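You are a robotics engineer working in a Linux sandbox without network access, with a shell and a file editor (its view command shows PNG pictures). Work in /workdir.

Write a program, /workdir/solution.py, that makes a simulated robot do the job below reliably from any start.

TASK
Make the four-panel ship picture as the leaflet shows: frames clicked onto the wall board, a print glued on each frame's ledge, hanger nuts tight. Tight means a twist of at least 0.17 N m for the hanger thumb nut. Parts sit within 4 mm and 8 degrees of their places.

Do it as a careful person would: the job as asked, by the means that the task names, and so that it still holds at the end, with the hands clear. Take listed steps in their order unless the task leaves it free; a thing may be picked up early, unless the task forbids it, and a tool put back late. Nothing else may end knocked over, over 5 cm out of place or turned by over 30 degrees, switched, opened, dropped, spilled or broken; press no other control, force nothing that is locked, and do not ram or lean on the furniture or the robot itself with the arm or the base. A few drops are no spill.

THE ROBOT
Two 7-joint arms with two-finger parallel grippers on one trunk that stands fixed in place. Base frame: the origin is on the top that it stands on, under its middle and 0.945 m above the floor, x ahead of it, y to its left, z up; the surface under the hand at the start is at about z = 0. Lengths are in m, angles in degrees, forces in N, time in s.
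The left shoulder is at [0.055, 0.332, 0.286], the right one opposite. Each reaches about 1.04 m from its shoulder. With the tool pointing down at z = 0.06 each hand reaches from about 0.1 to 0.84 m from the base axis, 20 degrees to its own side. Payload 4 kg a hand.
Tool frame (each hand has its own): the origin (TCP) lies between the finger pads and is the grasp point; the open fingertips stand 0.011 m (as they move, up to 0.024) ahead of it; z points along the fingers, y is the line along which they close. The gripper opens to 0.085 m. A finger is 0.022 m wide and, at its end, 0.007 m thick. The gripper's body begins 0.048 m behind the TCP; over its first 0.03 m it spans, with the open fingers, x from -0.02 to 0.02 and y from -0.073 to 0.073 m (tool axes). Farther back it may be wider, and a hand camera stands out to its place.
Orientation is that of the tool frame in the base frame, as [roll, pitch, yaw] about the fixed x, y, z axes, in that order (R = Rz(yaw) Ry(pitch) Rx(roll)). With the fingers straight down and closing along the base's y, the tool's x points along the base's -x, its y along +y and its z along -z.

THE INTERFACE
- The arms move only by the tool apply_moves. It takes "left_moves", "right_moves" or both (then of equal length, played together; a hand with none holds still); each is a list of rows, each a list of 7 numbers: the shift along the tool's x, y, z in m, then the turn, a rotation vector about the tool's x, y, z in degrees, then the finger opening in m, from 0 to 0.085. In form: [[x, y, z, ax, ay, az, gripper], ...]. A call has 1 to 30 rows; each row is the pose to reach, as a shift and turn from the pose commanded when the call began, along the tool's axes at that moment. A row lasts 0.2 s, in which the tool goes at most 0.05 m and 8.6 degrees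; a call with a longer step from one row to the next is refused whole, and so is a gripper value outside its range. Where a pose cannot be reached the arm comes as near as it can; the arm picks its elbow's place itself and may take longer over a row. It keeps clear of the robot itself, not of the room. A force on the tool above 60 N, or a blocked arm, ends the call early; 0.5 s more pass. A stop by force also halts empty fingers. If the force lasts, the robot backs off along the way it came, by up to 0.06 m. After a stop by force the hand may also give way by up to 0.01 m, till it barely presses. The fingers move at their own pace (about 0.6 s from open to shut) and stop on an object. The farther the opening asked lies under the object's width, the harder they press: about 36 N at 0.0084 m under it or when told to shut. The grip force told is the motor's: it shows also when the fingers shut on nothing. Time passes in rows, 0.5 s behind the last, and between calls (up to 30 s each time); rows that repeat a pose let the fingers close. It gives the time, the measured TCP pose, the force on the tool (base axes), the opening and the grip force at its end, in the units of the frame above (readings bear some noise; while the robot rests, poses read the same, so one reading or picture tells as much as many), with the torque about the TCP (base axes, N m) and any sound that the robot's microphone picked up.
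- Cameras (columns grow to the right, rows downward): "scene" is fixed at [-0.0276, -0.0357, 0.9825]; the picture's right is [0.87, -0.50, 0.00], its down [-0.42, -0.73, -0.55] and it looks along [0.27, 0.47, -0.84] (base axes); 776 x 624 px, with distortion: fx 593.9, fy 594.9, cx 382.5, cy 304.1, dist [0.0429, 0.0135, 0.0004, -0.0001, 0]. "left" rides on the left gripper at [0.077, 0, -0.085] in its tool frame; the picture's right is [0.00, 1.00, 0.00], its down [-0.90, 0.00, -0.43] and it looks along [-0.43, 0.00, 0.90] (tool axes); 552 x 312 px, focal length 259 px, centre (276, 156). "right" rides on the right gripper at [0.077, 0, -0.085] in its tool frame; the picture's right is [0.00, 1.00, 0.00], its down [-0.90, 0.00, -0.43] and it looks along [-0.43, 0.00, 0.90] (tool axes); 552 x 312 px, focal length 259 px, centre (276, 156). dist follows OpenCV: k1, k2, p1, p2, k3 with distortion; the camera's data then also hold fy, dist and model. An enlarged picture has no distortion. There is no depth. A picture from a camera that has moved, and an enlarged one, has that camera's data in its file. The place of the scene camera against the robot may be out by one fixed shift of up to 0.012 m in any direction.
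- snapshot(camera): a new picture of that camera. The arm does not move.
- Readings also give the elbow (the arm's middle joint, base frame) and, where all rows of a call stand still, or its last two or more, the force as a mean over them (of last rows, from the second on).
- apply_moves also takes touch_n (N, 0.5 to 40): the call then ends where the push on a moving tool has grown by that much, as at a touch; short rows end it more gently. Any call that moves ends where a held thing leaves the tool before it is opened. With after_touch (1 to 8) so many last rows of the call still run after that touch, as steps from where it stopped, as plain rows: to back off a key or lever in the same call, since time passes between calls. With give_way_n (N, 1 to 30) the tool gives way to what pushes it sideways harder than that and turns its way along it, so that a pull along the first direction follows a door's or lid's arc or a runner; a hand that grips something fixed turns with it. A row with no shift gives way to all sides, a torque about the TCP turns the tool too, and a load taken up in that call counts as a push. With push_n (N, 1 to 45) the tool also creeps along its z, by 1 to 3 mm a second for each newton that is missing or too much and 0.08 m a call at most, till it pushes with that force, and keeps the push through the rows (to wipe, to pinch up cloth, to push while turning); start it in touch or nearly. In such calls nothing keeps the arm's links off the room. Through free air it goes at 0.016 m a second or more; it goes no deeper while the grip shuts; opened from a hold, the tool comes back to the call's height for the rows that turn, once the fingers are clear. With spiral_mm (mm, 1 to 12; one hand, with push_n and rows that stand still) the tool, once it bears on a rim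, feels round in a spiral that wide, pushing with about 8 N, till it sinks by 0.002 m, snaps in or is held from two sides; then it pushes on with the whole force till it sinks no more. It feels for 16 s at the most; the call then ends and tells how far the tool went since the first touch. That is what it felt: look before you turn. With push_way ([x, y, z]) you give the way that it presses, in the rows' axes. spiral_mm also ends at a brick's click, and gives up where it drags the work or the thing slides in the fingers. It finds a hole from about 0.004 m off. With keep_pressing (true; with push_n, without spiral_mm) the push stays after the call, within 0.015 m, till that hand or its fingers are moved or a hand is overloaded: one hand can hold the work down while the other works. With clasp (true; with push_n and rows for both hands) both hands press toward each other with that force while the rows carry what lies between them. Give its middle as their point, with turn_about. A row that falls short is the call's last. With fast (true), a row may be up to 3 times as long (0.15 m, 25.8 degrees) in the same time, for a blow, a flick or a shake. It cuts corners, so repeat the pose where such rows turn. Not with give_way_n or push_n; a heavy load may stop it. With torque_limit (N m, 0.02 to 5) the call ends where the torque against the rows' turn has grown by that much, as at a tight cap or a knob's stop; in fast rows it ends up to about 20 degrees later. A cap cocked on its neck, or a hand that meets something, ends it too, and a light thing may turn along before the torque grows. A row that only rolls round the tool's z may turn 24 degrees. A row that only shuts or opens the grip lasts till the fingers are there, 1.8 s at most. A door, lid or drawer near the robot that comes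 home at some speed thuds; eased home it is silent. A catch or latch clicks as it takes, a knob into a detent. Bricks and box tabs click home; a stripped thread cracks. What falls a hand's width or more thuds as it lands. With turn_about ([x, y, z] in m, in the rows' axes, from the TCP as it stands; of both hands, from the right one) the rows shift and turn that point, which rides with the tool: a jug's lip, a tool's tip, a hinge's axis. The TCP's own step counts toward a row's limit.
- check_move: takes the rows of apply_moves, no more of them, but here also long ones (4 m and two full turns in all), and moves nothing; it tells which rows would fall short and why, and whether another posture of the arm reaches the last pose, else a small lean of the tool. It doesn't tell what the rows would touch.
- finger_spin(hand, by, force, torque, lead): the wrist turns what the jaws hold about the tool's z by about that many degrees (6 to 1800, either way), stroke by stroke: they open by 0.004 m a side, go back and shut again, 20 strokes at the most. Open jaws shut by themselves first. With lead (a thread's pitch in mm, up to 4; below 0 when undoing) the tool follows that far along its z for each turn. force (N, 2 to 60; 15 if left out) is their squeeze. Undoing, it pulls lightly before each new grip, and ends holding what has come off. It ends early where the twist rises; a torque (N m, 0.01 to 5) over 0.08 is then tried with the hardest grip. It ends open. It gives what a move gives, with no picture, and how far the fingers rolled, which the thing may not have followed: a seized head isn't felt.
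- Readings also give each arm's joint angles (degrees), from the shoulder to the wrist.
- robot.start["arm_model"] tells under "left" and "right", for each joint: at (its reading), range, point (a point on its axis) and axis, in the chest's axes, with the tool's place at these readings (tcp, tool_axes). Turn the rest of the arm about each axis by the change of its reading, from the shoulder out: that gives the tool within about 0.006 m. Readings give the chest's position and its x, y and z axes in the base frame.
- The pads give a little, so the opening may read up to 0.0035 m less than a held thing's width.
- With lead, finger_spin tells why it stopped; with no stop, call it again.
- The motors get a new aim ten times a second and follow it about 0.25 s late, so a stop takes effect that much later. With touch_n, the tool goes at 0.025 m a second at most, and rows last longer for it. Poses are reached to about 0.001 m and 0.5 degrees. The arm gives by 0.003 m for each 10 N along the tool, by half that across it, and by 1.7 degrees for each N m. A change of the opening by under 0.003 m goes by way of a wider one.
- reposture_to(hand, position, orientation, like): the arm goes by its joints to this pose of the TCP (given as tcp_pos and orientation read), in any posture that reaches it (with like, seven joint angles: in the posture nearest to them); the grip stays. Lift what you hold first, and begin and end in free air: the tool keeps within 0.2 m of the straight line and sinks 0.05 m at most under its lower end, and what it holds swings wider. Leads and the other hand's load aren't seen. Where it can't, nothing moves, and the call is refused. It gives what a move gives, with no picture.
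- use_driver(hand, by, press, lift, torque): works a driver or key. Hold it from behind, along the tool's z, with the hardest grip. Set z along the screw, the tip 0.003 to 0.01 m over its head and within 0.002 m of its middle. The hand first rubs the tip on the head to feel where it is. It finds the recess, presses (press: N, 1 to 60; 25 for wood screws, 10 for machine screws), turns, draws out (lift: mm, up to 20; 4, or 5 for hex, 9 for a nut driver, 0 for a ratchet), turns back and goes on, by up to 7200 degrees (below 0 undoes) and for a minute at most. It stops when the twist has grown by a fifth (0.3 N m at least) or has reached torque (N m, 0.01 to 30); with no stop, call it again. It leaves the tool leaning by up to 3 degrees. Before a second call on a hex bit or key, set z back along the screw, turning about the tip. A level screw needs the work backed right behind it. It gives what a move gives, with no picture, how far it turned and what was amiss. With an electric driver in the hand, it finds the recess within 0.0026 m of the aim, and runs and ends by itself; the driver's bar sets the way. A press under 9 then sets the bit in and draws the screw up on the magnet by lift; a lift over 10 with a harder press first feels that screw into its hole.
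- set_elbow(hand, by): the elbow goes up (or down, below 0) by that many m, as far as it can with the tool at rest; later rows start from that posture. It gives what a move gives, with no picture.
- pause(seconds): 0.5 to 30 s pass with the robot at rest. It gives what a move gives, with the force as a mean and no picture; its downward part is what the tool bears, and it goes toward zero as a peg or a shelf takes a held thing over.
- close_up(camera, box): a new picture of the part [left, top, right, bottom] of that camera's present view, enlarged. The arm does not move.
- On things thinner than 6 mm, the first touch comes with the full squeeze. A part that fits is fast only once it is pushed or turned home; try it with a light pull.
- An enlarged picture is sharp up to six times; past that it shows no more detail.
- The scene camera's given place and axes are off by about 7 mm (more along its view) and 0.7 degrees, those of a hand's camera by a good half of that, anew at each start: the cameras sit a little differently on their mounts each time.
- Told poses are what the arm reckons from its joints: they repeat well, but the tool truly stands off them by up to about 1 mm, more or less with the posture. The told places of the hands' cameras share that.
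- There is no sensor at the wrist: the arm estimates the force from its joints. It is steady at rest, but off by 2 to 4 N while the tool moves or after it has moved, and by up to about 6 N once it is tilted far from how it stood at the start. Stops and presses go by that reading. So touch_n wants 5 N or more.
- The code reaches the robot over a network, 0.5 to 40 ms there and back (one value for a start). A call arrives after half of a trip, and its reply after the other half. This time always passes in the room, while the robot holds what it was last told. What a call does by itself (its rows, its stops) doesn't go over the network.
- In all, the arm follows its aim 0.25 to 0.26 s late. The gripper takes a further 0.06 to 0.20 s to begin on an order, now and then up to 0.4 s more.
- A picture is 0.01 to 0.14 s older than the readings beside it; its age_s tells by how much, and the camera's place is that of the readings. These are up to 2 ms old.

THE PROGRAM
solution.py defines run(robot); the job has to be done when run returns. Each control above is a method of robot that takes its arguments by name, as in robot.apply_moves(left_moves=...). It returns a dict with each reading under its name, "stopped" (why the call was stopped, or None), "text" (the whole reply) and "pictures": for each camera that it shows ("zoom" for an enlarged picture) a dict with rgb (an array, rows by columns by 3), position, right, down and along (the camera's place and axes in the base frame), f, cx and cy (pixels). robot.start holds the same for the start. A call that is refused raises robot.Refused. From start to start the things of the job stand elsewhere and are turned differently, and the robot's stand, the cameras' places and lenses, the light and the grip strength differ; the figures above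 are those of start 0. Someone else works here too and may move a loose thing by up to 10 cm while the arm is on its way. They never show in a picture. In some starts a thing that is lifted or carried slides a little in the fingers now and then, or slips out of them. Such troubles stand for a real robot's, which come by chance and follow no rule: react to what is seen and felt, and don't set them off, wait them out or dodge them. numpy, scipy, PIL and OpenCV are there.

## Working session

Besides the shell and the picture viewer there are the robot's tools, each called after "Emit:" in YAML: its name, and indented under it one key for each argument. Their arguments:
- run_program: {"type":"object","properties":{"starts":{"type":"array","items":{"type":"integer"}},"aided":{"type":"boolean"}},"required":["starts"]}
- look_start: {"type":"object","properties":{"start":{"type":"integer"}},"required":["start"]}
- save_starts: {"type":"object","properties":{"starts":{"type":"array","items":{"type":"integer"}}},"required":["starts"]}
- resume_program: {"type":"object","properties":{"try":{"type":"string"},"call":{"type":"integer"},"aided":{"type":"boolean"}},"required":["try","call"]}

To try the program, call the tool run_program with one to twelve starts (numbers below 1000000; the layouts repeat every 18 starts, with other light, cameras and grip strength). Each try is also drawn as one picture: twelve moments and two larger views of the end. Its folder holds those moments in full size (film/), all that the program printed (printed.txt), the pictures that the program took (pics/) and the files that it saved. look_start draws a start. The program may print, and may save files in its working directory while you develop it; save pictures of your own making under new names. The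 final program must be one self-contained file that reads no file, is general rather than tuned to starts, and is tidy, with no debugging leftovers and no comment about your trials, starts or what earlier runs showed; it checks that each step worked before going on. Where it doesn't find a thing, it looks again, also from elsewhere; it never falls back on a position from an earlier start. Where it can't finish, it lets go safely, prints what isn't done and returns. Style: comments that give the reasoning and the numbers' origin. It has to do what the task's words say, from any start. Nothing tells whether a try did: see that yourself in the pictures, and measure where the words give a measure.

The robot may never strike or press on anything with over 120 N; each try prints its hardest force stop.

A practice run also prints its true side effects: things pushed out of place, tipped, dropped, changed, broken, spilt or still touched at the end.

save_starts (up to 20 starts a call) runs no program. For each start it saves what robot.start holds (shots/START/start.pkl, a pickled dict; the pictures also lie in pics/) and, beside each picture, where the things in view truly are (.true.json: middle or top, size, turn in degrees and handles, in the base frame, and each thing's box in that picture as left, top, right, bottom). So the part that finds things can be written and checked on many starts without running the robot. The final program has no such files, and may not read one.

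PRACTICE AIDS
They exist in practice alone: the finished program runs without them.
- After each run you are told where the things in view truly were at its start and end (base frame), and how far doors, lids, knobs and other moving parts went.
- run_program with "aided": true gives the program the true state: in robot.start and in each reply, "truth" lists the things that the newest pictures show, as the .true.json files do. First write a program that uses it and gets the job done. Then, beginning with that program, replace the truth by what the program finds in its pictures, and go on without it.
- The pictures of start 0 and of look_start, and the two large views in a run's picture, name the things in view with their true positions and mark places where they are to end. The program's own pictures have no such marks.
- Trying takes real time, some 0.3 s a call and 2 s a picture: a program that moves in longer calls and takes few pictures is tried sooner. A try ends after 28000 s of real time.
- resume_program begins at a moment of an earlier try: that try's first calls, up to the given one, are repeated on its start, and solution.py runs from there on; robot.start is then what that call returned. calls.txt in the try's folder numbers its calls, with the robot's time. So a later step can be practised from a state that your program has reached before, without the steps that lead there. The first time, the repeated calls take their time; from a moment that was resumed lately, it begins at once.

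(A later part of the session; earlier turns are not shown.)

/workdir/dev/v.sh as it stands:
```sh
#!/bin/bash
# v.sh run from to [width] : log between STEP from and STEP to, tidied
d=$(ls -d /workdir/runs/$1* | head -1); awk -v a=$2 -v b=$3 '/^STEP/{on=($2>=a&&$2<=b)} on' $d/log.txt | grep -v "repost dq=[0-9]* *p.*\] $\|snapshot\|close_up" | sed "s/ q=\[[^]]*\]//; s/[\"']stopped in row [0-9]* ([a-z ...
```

View /workdir/runs/042_start213/film.png

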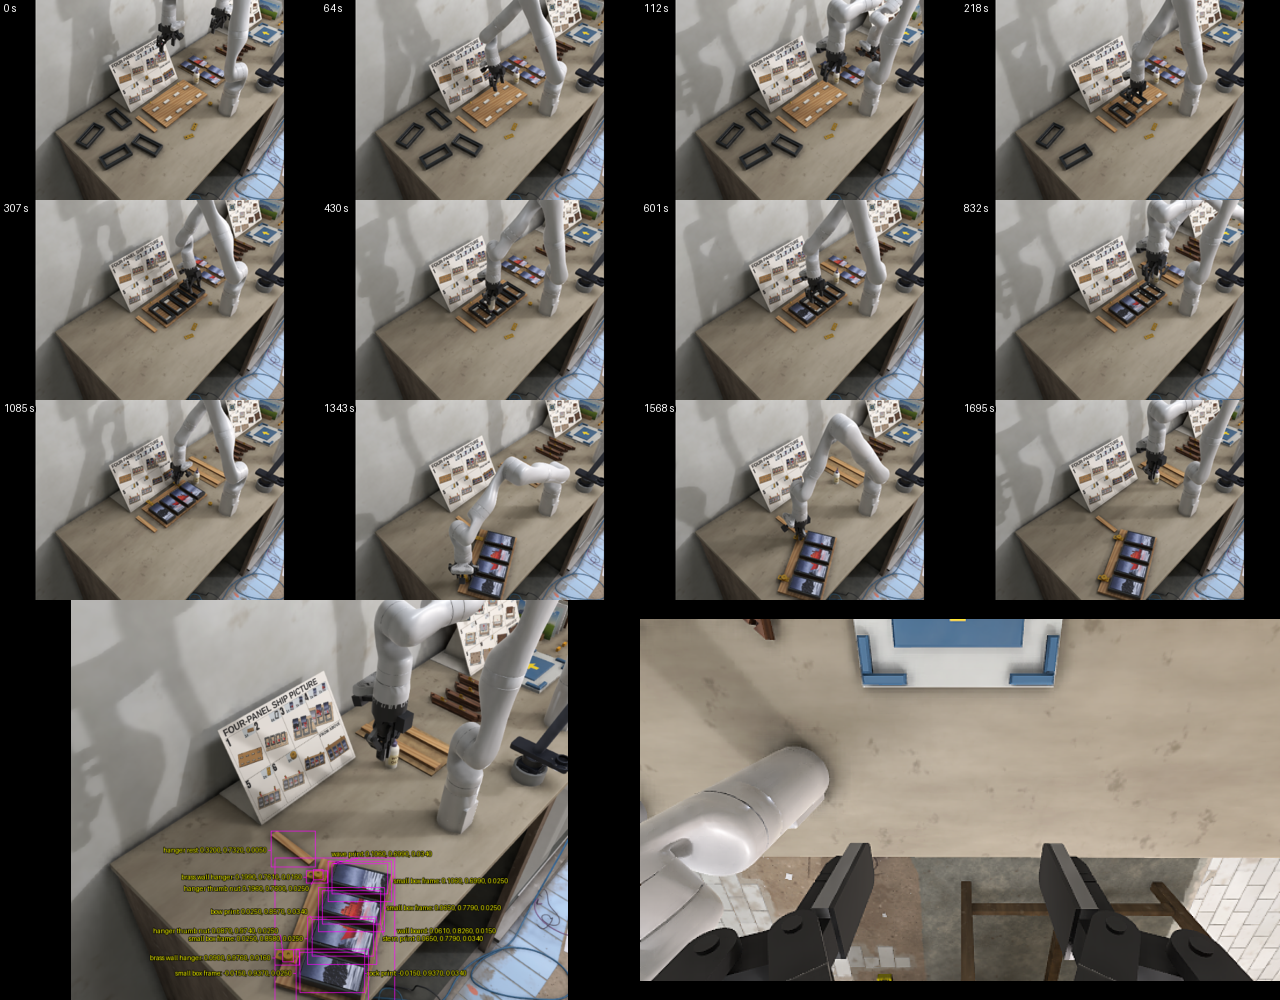

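```bash
cd /workdir; dev/v.sh 042_start213 14 14 250 | grep -v "^  File\|^    how\|~~~\|^Traceback" | head -90; grep -n "" runs/042_start213/calls.txt | sed -n 535,560p | cut -c1-220
```

```text
STEP 14 put on hanger 2 call 533 t 0
    ~<genexpr> board n=717 share=0.84/0.56 d=[0,0.3,0.0] r=[0,0,0.3] | vs truth [1.7,-0.6,-8.0] yaw -0.1 tilt 0/0
    ~<genexpr> board n=712 share=0.84/0.57 d=[0,0.5,0.0] r=[0,0,0.2] | vs truth [1.8,-0.6,-8.0] yaw -0.2 tilt 0/0
  #536 l t=1059 1r[0,0,0,0,0,0,36.0]  p=[344.0,444.2,264.4] f=[1.9,0.3,-1.4] w=36.0 gf=0.2 tz=0.24 
    ~board_by_mark stud n=93 share=0.82/0.40 d=[0.3,-2.0,0.0] r=[0,0,0.0]
    ~pick hanger at [0.097,0.632,0.002] left cost 16 tilt 0 final True
  #539 l t=1062 1r[0,0,0,0,0,0,36.0]  p=[410.7,366.7,98.4] f=[-0.4,0.3,0.6] w=36.0 gf=0.2 tz=0.01 
  #542 l t=1068 1r[0.2,0.3,0,0,0,0,36.0]  p=[96.6,631.7,104.3] f=[-1.1,-1.1,0.0] w=36.0 gf=0.0 tz=0.1 
    ~reach_for hanger n=205 share=0.97/0.66 d=[-0.1,-0.3,1.9] r=[-0.8,-0.6,0.0] | vs truth [0.7,-0.3,1.9] yaw -0.4 tilt 1/0
  #544 l t=1069 2r[-0.2,0.1,50.0,0,0,0,36.0]  p=[95.7,631.6,54.7] f=[-0.8,-1.0,-0.2] w=36.0 gf=0.1 tz=0.11 
    ~reach_for hanger n=205 share=0.89/0.63 d=[-0.4,-0.6,1.0] r=[-0.2,-0.7,0.0] | vs truth [0.3,-0.2,1.0] yaw -0.4 tilt 1/0
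  #546 l t=1071 8r[0.2,0.2,30.0,0,0,0,36.0] T6 p=[95.5,631.7,24.6] f=[-0.1,-1.4,-0.6] w=36.0 gf=0.0 tz=0.12 
  #547 l t=1072 1r[0,0,0,0,0,0,0.0]  p=[95.5,631.8,24.6] f=[-0.2,-1.6,-0.3] w=21.9 gf=27.4 tz=0.13 
  #548 l t=1073 3r[0,0,-60.0,0,0,0,0.0]  p=[95.7,631.5,85.2] f=[-0.3,0.1,-0.9] w=21.9 gf=27.7 tz=-0.07 
    ~see_load hanger n=148 share=0.91/0.65 d=[0,-0.3,-0.2] r=[-0.4,0.1,0.1] | vs truth [-0.4,-0.5,1.2] yaw -0.2 tilt 0/0
    ~see_load hanger n=148 share=0.93/0.67 d=[0,-0.2,-0.4] r=[-0.2,0,0.1] | vs truth [-0.3,-0.5,0.9] yaw -0.3 tilt 0/0
    ~see_load hanger n=148 share=0.93/0.67 d=[0,0,0.0] r=[0,0,0.0] | vs truth [-0.3,-0.5,1.0] yaw -0.3 tilt 0/0
  #552 l t=1081 10r[2.5,0,37.9,-0.1,-0.1,-0.1,0.0] T6 p=[407.8,366.5,60.6] f=[0.9,-0.7,-1.4] w=21.9 gf=27.4 tz=0.23 
    ~true_up ([-0.1,-0.4,0.0],[0,0,-0.0]) -> ([-0.1,-0.4,0.0],[0,0,-0.0])
  #553 l t=1085 19r[0,0,28.0,0,0,0,0.0] T6 p=[408.9,367.7,43.3] f=[-0.6,0.7,6.9] w=5.7 gf=27.1 tz=0.08 [TOUCH
PRINT put on hanger 2: the hanger has slipped
  #554 l t=1086 4r[0,0,0,0,0,0,0.0]  p=[408.9,367.7,43.3] f=[-0.6,0.7,6.8] w=5.7 gf=26.8 tz=0.08 
  #555 r t=1088 4r[0,0,0,0,0,0,70.0]  p=[155.2,-588.2,368.5] f=[0.3,-1.3,-0.7] w=70.5 gf=0.0 tz=-0.09 
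  #556 l t=1089 2r[-0.2,0.2,-47.3,0,0,0,0.0]  p=[407.0,367.5,85.9] f=[-1.2,0.8,-7.6] w=5.7 gf=26.9 tz=-0.02 
  #560 l t=1098 20r[0.4,0.2,79.9,0,0,0,0.0] T6 p=[200.5,762.8,46.2] f=[2.7,-2.1,-3.8] w=5.7 gf=26.8 tz=0.05 [TOUCH
  #561 l t=1100 1r[0,0,0,0,0,0,36.0]  p=[198.8,763.6,46.6] f=[1.0,-0.2,0.6] w=36.0 gf=0.1 tz=0.05 
  #562 l t=1101 3r[0,0,-80.0,0,0,0,36.0]  p=[199.4,763.4,126.6] f=[-0.3,-0.9,-0.8] w=36.0 gf=0.1 tz=0.07 
    ~<genexpr> board n=670 share=0.01/0.00 d=[-2.3,0.7,0.0] r=[0,0,0.1] | vs truth [258.6,-335.3,-8.0] yaw -28.1 tilt 0/0
    ~<genexpr> board n=615 share=0.01/0.00 d=[4.6,6.6,0.0] r=[0,0,1.5] | vs truth [264.3,-342.4,-8.0] yaw -26.7 tilt 0/0
    ~seek board [0.319,0.489,0.007]
    ~inspect board from [319,489,7] False | vs truth [257.8,-337.6,-8.0] yaw -28.2 tilt 0/0
    ~inspect board from [60,831,7] True | vs truth [2.1,-1.4,-8.0] yaw -0.5 tilt 0/0
    ~seek hanger [0.2,0.764,0.002]
    ~inspect hanger from [200,764,2] True | vs truth [1.0,0.1,0.0] yaw 0.2 tilt 0/0
535:535 1057.7 s close_up
536:536 1058.8 s apply_moves
537:537 1061.5 s reposture_to
538:538 1061.5 s close_up
539:539 1062.2 s apply_moves
540:540 1064.7 s reposture_to
541:541 1067.0 s reposture_to
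542:542 1067.7 s apply_moves
543:543 1067.7 s close_up
544:544 1068.7 s apply_moves
545:545 1068.7 s close_up
546:546 1070.9 s apply_moves
547:547 1071.8 s apply_moves
548:548 1072.9 s apply_moves
549:549 1074.8 s reposture_to
550:550 1078.6 s reposture_to
551:551 1078.6 s close_up
552:552 1081.3 s apply_moves
553:553 1085.1 s apply_moves
554:554 1086.4 s apply_moves
555:555 1087.7 s apply_moves
556:556 1089.1 s apply_moves
557:557 1091.8 s reposture_to
558:558 1094.0 s reposture_to
559:559 1095.7 s reposture_to
560:560 1098.4 s apply_moves
```

```bash
cd /workdir; dev/v.sh 042_start210 5 6 210 | grep -v "^  File\|^    how\|~~~\|^Traceback" | awk '/~pick rock/{on=1} on' | head -130
```

```text
    ~pick rock print at [0.452,-0.42,0.02] right cost 14 tilt 0 final True
  #246 r t=550 1r[0,0,0,0,0,0,70.0]  p=[181.2,41.6,103.6] f=[1.1,1.0,-0.3] w=70.4 gf=0.0 tz=0.15 
  #250 r t=558 1r[0.1,0.3,0,0,0,0,70.0]  p=[452.8,-418.7,110.1] f=[0.7,2.6,0.6] w=70.4 gf=0.1 tz=0.11 
    ~reach_for print n=122 share=0.96/0.70 d=[0.1,-0.2,-0.8] r=[-0.4,2.0,-0.2] | vs truth [-0.7,-1.1,-0.7] yaw 0.3 tilt 2/0
  #252 r t=559 2r[-0.1,-0.2,50.0,0,0,0,70.0]  p=[452.8,-418.4,59.9] f=[0.9,2.7,1.1] w=70.4 gf=0.0 tz=0.15 
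    ~reach_for print n=122 share=0.95/0.67 d=[-0.1,-0.2,-0.2] r=[0.2,1.1,0.1] | vs truth [-0.9,-0.8,-0.0] yaw 0.5 tilt 1/0
  #254 r t=561 8r[-0.1,-0.2,30.0,0,0,-0.1,70.0] T6 p=[452.4,-418.6,30.1] f=[1.7,1.3,0.1] w=70.4 gf=0.0 tz=0.09 
  #255 r t=562 1r[0,0,0,0,0,0,54.0]  p=[452.4,-418.7,30.2] f=[1.2,1.5,0.5] w=58.0 gf=10.4 tz=0.09 
  #256 r t=564 3r[0,0,-60.0,0,0,0,54.0]  p=[452.3,-418.2,91.1] f=[-0.1,4.1,-1.6] w=58.0 gf=10.4 tz=0.03 
    ~see_load print n=82 share=0.98/0.82 d=[0.1,0.1,0.2] r=[-0.6,-0.1,-0.1] | vs truth [-0.5,-2.2,1.1] yaw -0.2 tilt 2/1
    ~see_load print n=82 share=0.98/0.82 d=[0.1,0.1,0.2] r=[-0.6,-0.1,-0.1] | vs truth [-0.5,-2.2,1.1] yaw -0.2 tilt 2/1
    ~see_load print n=82 share=0.98/0.82 d=[0.1,0.1,0.2] r=[-0.6,-0.1,-0.1] | vs truth [-0.5,-2.2,1.1] yaw -0.2 tilt 2/1
  #261 r t=575 11r[0.4,-0.3,40.1,0.3,-0.1,-0.2,54.0] T6 p=[181.7,41.9,63.5] f=[0.2,2.7,0.6] w=58.0 gf=10.2 tz=0.11 
    ~true_up ([-0.2,-0.4,-0.1],[0,0,0.3]) -> ([-0.2,-0.4,-0.1],[0.0,0,0.3])
  #262 r t=578 10r[0,0.1,14.0,0,0,0,54.0] T6 p=[181.6,42.8,55.7] f=[1.1,0.8,-0.3] w=58.0 gf=10.6 tz=0.16 [TOUCH
  #263 r t=579 1r[0,0,0,0,0,0,63.0]  p=[181.6,42.8,55.6] f=[1.7,1.5,-0.1] w=63.2 gf=0.1 tz=0.14 
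  #264 r t=580 3r[0,0,-80.0,0,0,0,63.0]  p=[181.9,41.5,136.4] f=[0.6,1.0,-0.4] w=63.2 gf=0.1 tz=0.02 
    ~inspect rock print from [181,41,34] True | vs truth [-1.4,-1.6,2.5] yaw -0.1 tilt 0/3
STEP 6 press the rock print call 266 t 0
  #268 r t=592 2r[10.3,0.2,46.9,0,0,0,36.0]  p=[145.2,39.3,73.2] f=[0.3,0.6,-0.5] w=36.0 gf=0.0 tz=0.14 
  #269 r t=595 12r[3.7,0,17.6,0,0,0,36.0] T6 p=[145.2,39.7,64.8] f=[2.3,0.8,-0.8] w=36.0 gf=0.1 tz=0.1 [TOUCH
    ~feel high 3.5
  #270 r t=596 3r[-12.3,0.1,-58.7,0,0,0,36.0]  p=[145.3,39.2,125.0] f=[0.7,0.6,-2.1] w=36.0 gf=0.2 tz=0.07 
  #272 r t=598 2r[0.3,0.2,48.0,0,0,0,36.0]  p=[219.7,45.6,71.0] f=[1.1,1.0,-0.9] w=36.0 gf=0.1 tz=0.01 
  #273 r t=601 12r[0,0,18.0,0,0,0,36.0] T6 p=[219.6,45.6,62.0] f=[-0.6,0.6,1.6] w=36.0 gf=0.2 tz=0.1 [TOUCH
    ~feel high 2.5
  #274 r t=602 3r[0,0,-60.0,0,0,0,36.0]  p=[219.4,45.0,122.3] f=[1.2,0.8,-2.2] w=36.0 gf=0.0 tz=0.06 
    ~<genexpr> board n=731 share=0.89/0.55 d=[1.0,0.2,0.0] r=[0,0,0.0] | vs truth [-0.7,-2.6,-8.0] yaw 0.1 tilt 0/0
    ~<genexpr> board n=687 share=0.87/0.55 d=[1.1,0.6,0.0] r=[0,0,-0.1] | vs truth [-0.2,-2.7,-8.0] yaw -0.0 tilt 0/0
    ~misfit print n=98 share=0.97/0.88 d=[0.2,-0.1,0.2] r=[-1.1,0.1,0.1] | vs truth [-0.7,-1.8,0.1] yaw -0.1 tilt 2/3
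    ~misfit frame n=97 share=0.99/0.64 d=[-0.9,-0.4,0.0] r=[0,0,0.0] | vs truth [-1.0,-2.4,0.0] yaw 0.1 tilt 0/0
  #281 r t=617 2r[10.3,0.2,46.9,0,0,0,36.0]  p=[128.3,36.8,73.6] f=[1.9,1.3,0.6] w=36.0 gf=0.1 tz=0.04 
  #282 r t=620 13r[3.7,0,17.6,0,0,0,36.0] T6 p=[128.3,36.9,65.3] f=[0.6,1.9,-0.4] w=36.0 gf=0.6 tz=0.2 [TOUCH
    ~feel high 4.0
  #283 r t=621 4r[0,0,0,0,0,0,36.0] {'push_n': 8,'push_way': [0.20620418539662966,-0.0051234376547122235,0.9784955719427203]} p=[128.2,37.0,65.0] f=[1.3,0.1,8.8] w=36.4 gf=0.9 tz=0.08 
  #284 r t=622 4r[2.7,2.5,-0.5,0,0,-0.2,36.0] {'push_n': 8,'push_way': [0.20449605184179034,-0.008542121016229469,0.9788301164909385]} p=[129.8,35.5,64.5] f=[-2.6,-1.2,7.9] w=36.4 gf=0.3 tz=0.06 
  #285 r t=624 6r[-4.5,-3.6,1.0,-0.2,0.4,0.3,36.0] {'push_n': 8,'push_way': [0.2113247964553886,-0.0034118181746518386,0.9774099395339866]} p=[128.0,37.5,64.6] f=[4.4,0.3,8.6] w=36.8 gf=2.0 tz=0.08 
  #286 r t=625 2r[-0.8,1.1,0.2,-0.1,-0.5,0.1,36.0] {'push_n': 8,'push_way': [0.1959461442425177,-0.006845926183310716,0.9805907616591046]} p=[128.1,37.3,64.7] f=[2.7,3.9,8.0] w=36.4 gf=1.4 tz=0.18 
  #287 r t=627 6r[-2.8,4.3,0.6,-0.2,-0.4,0.1,36.0] {'push_n': 8,'push_way': [0.1976573403791262,-0.0051326644153027595,0.9802577373070059]} p=[129.2,34.6,64.3] f=[5.1,4.8,9.1] w=36.8 gf=1.4 tz=0.21 
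  #288 r t=629 6r[1.8,-5.5,-0.4,-0.1,-0.4,0.1,36.0] {'push_n': 8,'push_way': [0.1976573403791262,-0.006843528232622895,0.9802472861046747]} p=[127.4,37.3,64.6] f=[4.9,0.4,10.7] w=36.8 gf=2.1 tz=0.0 
  #289 r t=630 2r[-0.2,1.2,0.1,0.6,0.7,-0.1,36.0] {'push_n': 8,'push_way': [0.21643961393810285,-0.018742386361731755,0.9761160876001341]} p=[127.3,36.4,64.9] f=[3.6,2.4,8.9] w=36.4 gf=1.5 tz=0.05 
  #290 r t=631 3r[-12.4,0.2,-58.7,0,0,0,36.0]  p=[125.7,34.0,120.8] f=[2.8,-0.3,-1.7] w=36.0 gf=0.0 tz=-0.03 
  #292 r t=632 2r[10.3,0.2,46.9,0,0,0,36.0]  p=[145.6,37.7,72.8] f=[2.4,1.7,-1.6] w=36.0 gf=0.0 tz=0.1 
  #293 r t=635 13r[3.7,0,17.6,0,0,0,36.0] T6 p=[145.8,38.5,64.8] f=[1.5,0.5,0.5] w=36.0 gf=0.0 tz=0.06 [TOUCH
    ~feel high 3.5
  #294 r t=636 3r[-12.4,-0.1,-58.7,0,0,0,36.0]  p=[145.8,38.4,125.2] f=[2.4,2.2,-0.1] w=36.0 gf=0.1 tz=0.08 
  #296 r t=639 2r[0.3,0.2,48.0,0,0,0,36.0]  p=[219.7,43.4,70.9] f=[0.7,2.9,-0.2] w=36.0 gf=0.0 tz=0.08 
  #297 r t=641 12r[0,0,18.0,0,0,0,36.0] T6 p=[220.2,43.9,61.9] f=[1.3,1.2,-0.1] w=36.0 gf=0.2 tz=0.07 [TOUCH
    ~feel high 2.4
  #298 r t=642 3r[-0.1,0.1,-60.0,0,0,0,36.0]  p=[220.1,44.4,122.5] f=[-0.4,1.0,-2.2] w=36.0 gf=0.0 tz=-0.01 
    ~<genexpr> board n=753 share=0.89/0.57 d=[-0.4,0.8,0.0] r=[0,0,-0.1] | vs truth [0.0,-2.1,-8.0] yaw 0.0 tilt 0/0
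    ~<genexpr> board n=730 share=0.87/0.55 d=[-0.5,0.8,0.0] r=[0,0,-0.2] | vs truth [0.0,-2.1,-8.0] yaw -0.1 tilt 0/0
    ~misfit print n=98 share=0.99/0.90 d=[0.2,0,0.2] r=[-0.3,0.7,0.0] | vs truth [-0.5,-1.7,0.0] yaw -0.1 tilt 2/3
    ~misfit frame n=97 share=1.00/0.64 d=[-0.5,-1.2,0.0] r=[0,0,0.1] | vs truth [-0.8,-2.3,0.0] yaw 0.1 tilt 0/0
  #305 r t=658 2r[10.3,0.2,46.9,0,0,0,36.0]  p=[129.1,37.4,72.7] f=[3.5,1.7,-0.2] w=36.0 gf=0.1 tz=0.06 
  #306 r t=660 13r[3.7,0,17.6,0,0,0,36.0] T6 p=[128.8,37.7,65.1] f=[0.6,-0.2,-0.6] w=36.0 gf=0.2 tz=0.13 [TOUCH
    ~feel high 3.9
  #307 r t=662 4r[0,0,0,0,0,0,36.0] {'push_n': 8,'push_way': [0.2027872953565125,-0.0034181254897161437,0.9792168448613041]} p=[128.7,37.9,64.8] f=[-1.2,-0.7,9.1] w=36.4 gf=1.2 tz=0.1 
  #308 r t=663 4r[2.6,2.6,-0.5,0,0,-0.2,36.0] {'push_n': 8,'push_way': [0.20107792114596468,-0.006838669798893804,0.9795513780414989]} p=[130.7,35.8,64.4] f=[-1.7,-1.5,8.8] w=36.8 gf=0.8 tz=0.14 
  #309 r t=665 7r[-4.6,-4.3,1.0,-0.1,0.5,-0.1,36.0] {'push_n': 8,'push_way': [0.2096185629038218,-0.005119637662636685,0.9777698335479266]} p=[128.9,38.3,64.6] f=[3.3,-0.6,7.9] w=36.8 gf=1.9 tz=0.14 
  #310 r t=666 2r[-1.2,0.8,0.2,0,-0.3,0.1,36.0] {'push_n': 8,'push_way': [0.1959461442425177,-0.006845926183310716,0.9805907616591046]} p=[128.8,38.2,64.7] f=[4.5,1.3,6.1] w=36.8 gf=1.8 tz=0.13 
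  #311 r t=668 6r[-3.0,4.2,0.6,-0.1,-0.5,0,36.0] {'push_n': 8,'push_way': [0.19252196652590742,-0.0051380128967009955,0.981279212675205]} p=[129.0,34.2,64.4] f=[6.6,3.7,6.4] w=36.8 gf=1.4 tz=0.28 
  #312 r t=669 7r[3.1,-6.1,-0.6,-0.2,-0.2,0.2,36.0] {'push_n': 8,'push_way': [0.19765734037912616,-0.0017108950873397713,0.9802696815837217]} p=[127.2,37.7,64.4] f=[5.3,-0.6,10.8] w=36.8 gf=3.0 tz=0.15 
  #313 r t=670 2r[0.5,1.3,-0.1,0.6,0.4,-0.1,36.0] {'push_n': 8,'push_way': [0.20791169081775934,-0.01707102948366001,0.9779986241164494]} p=[127.4,37.5,64.7] f=[3.5,1.0,6.1] w=36.8 gf=2.0 tz=0.2 
  #314 r t=671 3r[-12.6,0.5,-58.7,0,0,0,36.0]  p=[126.8,36.9,121.5] f=[2.0,0.9,-1.1] w=36.0 gf=0.0 tz=0.1 
  #316 r t=673 2r[10.3,0.2,46.9,0,0,0,36.0]  p=[146.5,39.2,73.6] f=[2.7,2.5,-0.6] w=36.0 gf=0.0 tz=0.16 
  #317 r t=676 13r[3.7,0,17.6,0,0,0,36.0] T6 p=[146.8,39.5,64.8] f=[1.0,0.6,0.3] w=36.0 gf=0.3 tz=0.22 [TOUCH
    ~feel high 3.6
  #318 r t=677 3r[-12.8,0.1,-58.6,0,0,0,36.0]  p=[146.2,38.6,125.3] f=[1.5,1.9,-2.4] w=36.0 gf=0.0 tz=0.17 
  #320 r t=679 2r[0.3,0.2,48.0,0,0,0,36.0]  p=[220.7,44.7,70.8] f=[0.7,2.1,-0.8] w=36.0 gf=0.1 tz=0.06 
  #321 r t=682 12r[0,0,18.0,0,0,0,36.0] T6 p=[220.6,44.7,61.9] f=[0.1,1.4,0.0] w=36.0 gf=0.7 tz=0.19 [TOUCH
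    ~feel high 2.4
  #322 r t=683 3r[-0.1,0,-60.0,0,0,0,36.0]  p=[220.8,44.6,122.6] f=[0.6,1.6,-0.2] w=36.0 gf=0.0 tz=0.02 
    ~<genexpr> board n=779 share=0.91/0.59 d=[0.4,-0.4,0.0] r=[0,0,0.1] | vs truth [-0.4,-2.5,-8.0] yaw 0.1 tilt 0/0
    ~<genexpr> board n=777 share=0.90/0.58 d=[0.3,-0.4,0.0] r=[0,0,0.1] | vs truth [-0.4,-2.5,-8.0] yaw 0.1 tilt 0/0
    ~misfit print n=98 share=0.99/0.89 d=[0.2,0,0.2] r=[-0.9,0.3,0.2] | vs truth [-0.6,-1.5,0.0] yaw -0.1 tilt 2/3
    ~misfit frame n=97 share=1.00/0.63 d=[-1.1,-0.9,0.0] r=[0,0,0.0] | vs truth [-1.1,-2.2,0.0] yaw 0.1 tilt 0/0
  #329 r t=698 2r[10.3,0.2,46.9,0,0,0,36.0]  p=[129.1,37.2,73.1] f=[0.9,0.7,-1.3] w=36.0 gf=0.1 tz=0.16 
  #330 r t=701 12r[3.7,0,17.6,0,0,0,36.0] T6 p=[128.6,36.9,65.3] f=[1.3,2.0,0.0] w=36.0 gf=0.1 tz=0.07 [TOUCH
    ~feel high 4.1
  #331 r t=702 4r[0,0,0,0,0,0,36.0] {'push_n': 8,'push_way': [0.20620418539662963,-0.0017078194879845132,0.9785074947477453]} p=[128.5,36.8,65.0] f=[0.5,0,8.1] w=36.4 gf=1.0 tz=0.04 
  #332 r t=703 4r[2.6,2.5,-0.5,0,0,-0.2,36.0] {'push_n': 8,'push_way': [0.20449605184179037,-0.0051253142433125565,0.9788539706897182]} p=[130.1,35.2,64.6] f=[-3.2,-1.6,9.2] w=36.8 gf=1.1 tz=0.01 
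  #333 r t=705 6r[-4.6,-3.7,1.0,0,0.3,-0.3,36.0] {'push_n': 8,'push_way': [0.20961856290382183,-0.006826159290795324,0.9777594088708498]} p=[128.4,37.5,64.7] f=[2.8,0.7,9.0] w=36.8 gf=2.1 tz=0.02 
  #334 r t=706 2r[-1.2,1.1,0.2,0.1,-0.4,0.4,36.0] {'push_n': 8,'push_way': [0.1976573403791262,-0.0051326644153027665,0.9802577373070057]} p=[128.5,37.5,64.8] f=[5.6,2.0,5.0] w=36.4 gf=1.2 tz=0.18 
  #335 r t=708 6r[-3.2,4.6,0.7,-0.1,-0.4,0,36.0] {'push_n': 8,'push_way': [0.19765734037912616,-0.0034217849629962424,0.980265202474268]} p=[129.6,32.7,64.3] f=[4.6,4.1,7.3] w=37.2 gf=1.4 tz=0.18 
  #336 r t=710 8r[2.6,-6.9,-0.5,-0.5,-0.1,0.2,36.0] {'push_n': 8,'push_way': [0.20278729535651246,0.00341812548971613,0.9792168448613042]} p=[126.7,37.1,64.7] f=[4.5,-1.6,8.8] w=37.2 gf=3.0 tz=0.23 
  #337 r t=711 2r[0.4,1.8,-0.1,0.5,0.4,-0.2,36.0] {'push_n': 8,'push_way': [0.21132479645538865,-0.013646856982369553,0.9773206197034787]} p=[126.6,36.4,64.7] f=[1.1,1.6,8.8] w=36.4 gf=1.5 tz=0.26 
  #338 r t=712 2r[-12.4,0.4,-58.7,0,0,0,36.0]  p=[126.4,35.4,121.2] f=[1.8,1.0,-2.7] w=36.0 gf=0.1 tz=0.04 
  #340 r t=714 2r[10.3,0.2,46.9,0,0,0,36.0]  p=[145.9,38.5,72.7] f=[1.8,1.6,-2.1] w=36.0 gf=0.1 tz=0.07 
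  #341 r t=716 12r[3.7,0,17.6,0,0,0,36.0] T6 p=[145.9,38.5,64.7] f=[2.0,0.2,0.7] w=36.0 gf=0.3 tz=0.11 [TOUCH
    ~feel high 3.5
  #342 r t=717 3r[-12.5,0.1,-58.7,0,0,0,36.0]  p=[146.1,38.3,125.0] f=[1.6,2.1,-1.0] w=36.0 gf=0.1 tz=0.14 
  #344 r t=720 2r[0.3,0.2,48.0,0,0,0,36.0]  p=[220.2,44.3,71.6] f=[-0.9,2.1,-1.2] w=36.0 gf=0.0 tz=0.06 
  #345 r t=722 12r[0,0,18.0,0,0,0,36.0] T6 p=[220.2,44.9,62.0] f=[0.9,0.5,0.3] w=36.0 gf=0.0 tz=0.08 [TOUCH
    ~feel high 2.5
  #346 r t=723 3r[-0.3,-0.1,-60.0,0,0,0,36.0]  p=[220.4,44.2,122.5] f=[0.4,1.3,-1.0] w=36.0 gf=0.1 tz=0.09 
    ~<genexpr> board n=813 share=0.88/0.56 d=[-0.2,0.2,0.0] r=[0,0,-0.1] | vs truth [-0.2,-2.3,-8.0] yaw 0.0 tilt 0/0
    ~<genexpr> board n=807 share=0.88/0.56 d=[-0.2,0.2,0.0] r=[0,0,-0.1] | vs truth [-0.2,-2.3,-8.0] yaw 0.0 tilt 0/0
    ~misfit print n=98 share=0.99/0.90 d=[0.1,0,0.1] r=[-0.1,0.6,0.1] | vs truth [-0.6,-1.7,-0.0] yaw -0.1 tilt 2/3
    ~misfit frame n=97 share=1.00/0.64 d=[-0.7,-1.1,0.0] r=[0,0,0.1] | vs truth [-0.9,-2.3,0.0] yaw 0.1 tilt 0/0
  #352 r t=734 2r[0.3,-0.3,48.0,0,0,0,36.0]  p=[221.6,44.7,71.7] f=[0.7,1.0,-0.2] w=36.0 gf=0.2 tz=0.14 
  #353 r t=736 13r[0,0,18.0,0,0,0,36.0] T6 p=[220.5,44.5,62.2] f=[-0.3,1.8,1.5] w=36.0 gf=0.2 tz=0.02 [TOUCH
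    ~feel high 2.7
  #354 r t=738 6r[0,0,0,0,0,0,36.0] {'push_n': 10,'push_way': [0,-0.0034906514152236376,0.9999939076577904]} p=[220.8,44.8,61.8] f=[-1.3,-0.7,10.4] w=36.8 gf=2.4 tz=0.08 
  #355 r t=739 3r[0.1,0.5,-60.0,0,0,0,36.0]  p=[220.3,44.3,117.0] f=[0.6,2.4,-1.5] w=36.0 gf=0.2 tz=-0.03 
  #357 r t=744 2r[10.4,0.1,46.9,0,0,0,36.0]  p=[146.5,38.7,73.5] f=[2.5,1.6,-2.1] w=36.0 gf=0.1 tz=0.15 
  #358 r t=747 13r[3.7,0,17.6,0,0,0,36.0] T6 p=[146.9,38.6,65.0] f=[0.8,1.5,0.5] w=36.0 gf=0.3 tz=0.17 [TOUCH
    ~feel high 3.7
  #359 r t=749 6r[0,0,0,0,0,0,36.0] {'push_n': 10,'push_way': [0.20791169081775937,-0.0017071887535960988,0.9781461109301923]} p=[146.8,38.9,64.6] f=[0.8,0.9,10.2] w=36.8 gf=2.2 tz=0.16 
  #360 r t=750 2r[-12.4,0.4,-58.7,0,0,0,36.0]  p=[146.6,37.8,120.6] f=[1.9,1.2,-1.6] w=36.0 gf=0.0 tz=0.06 
```

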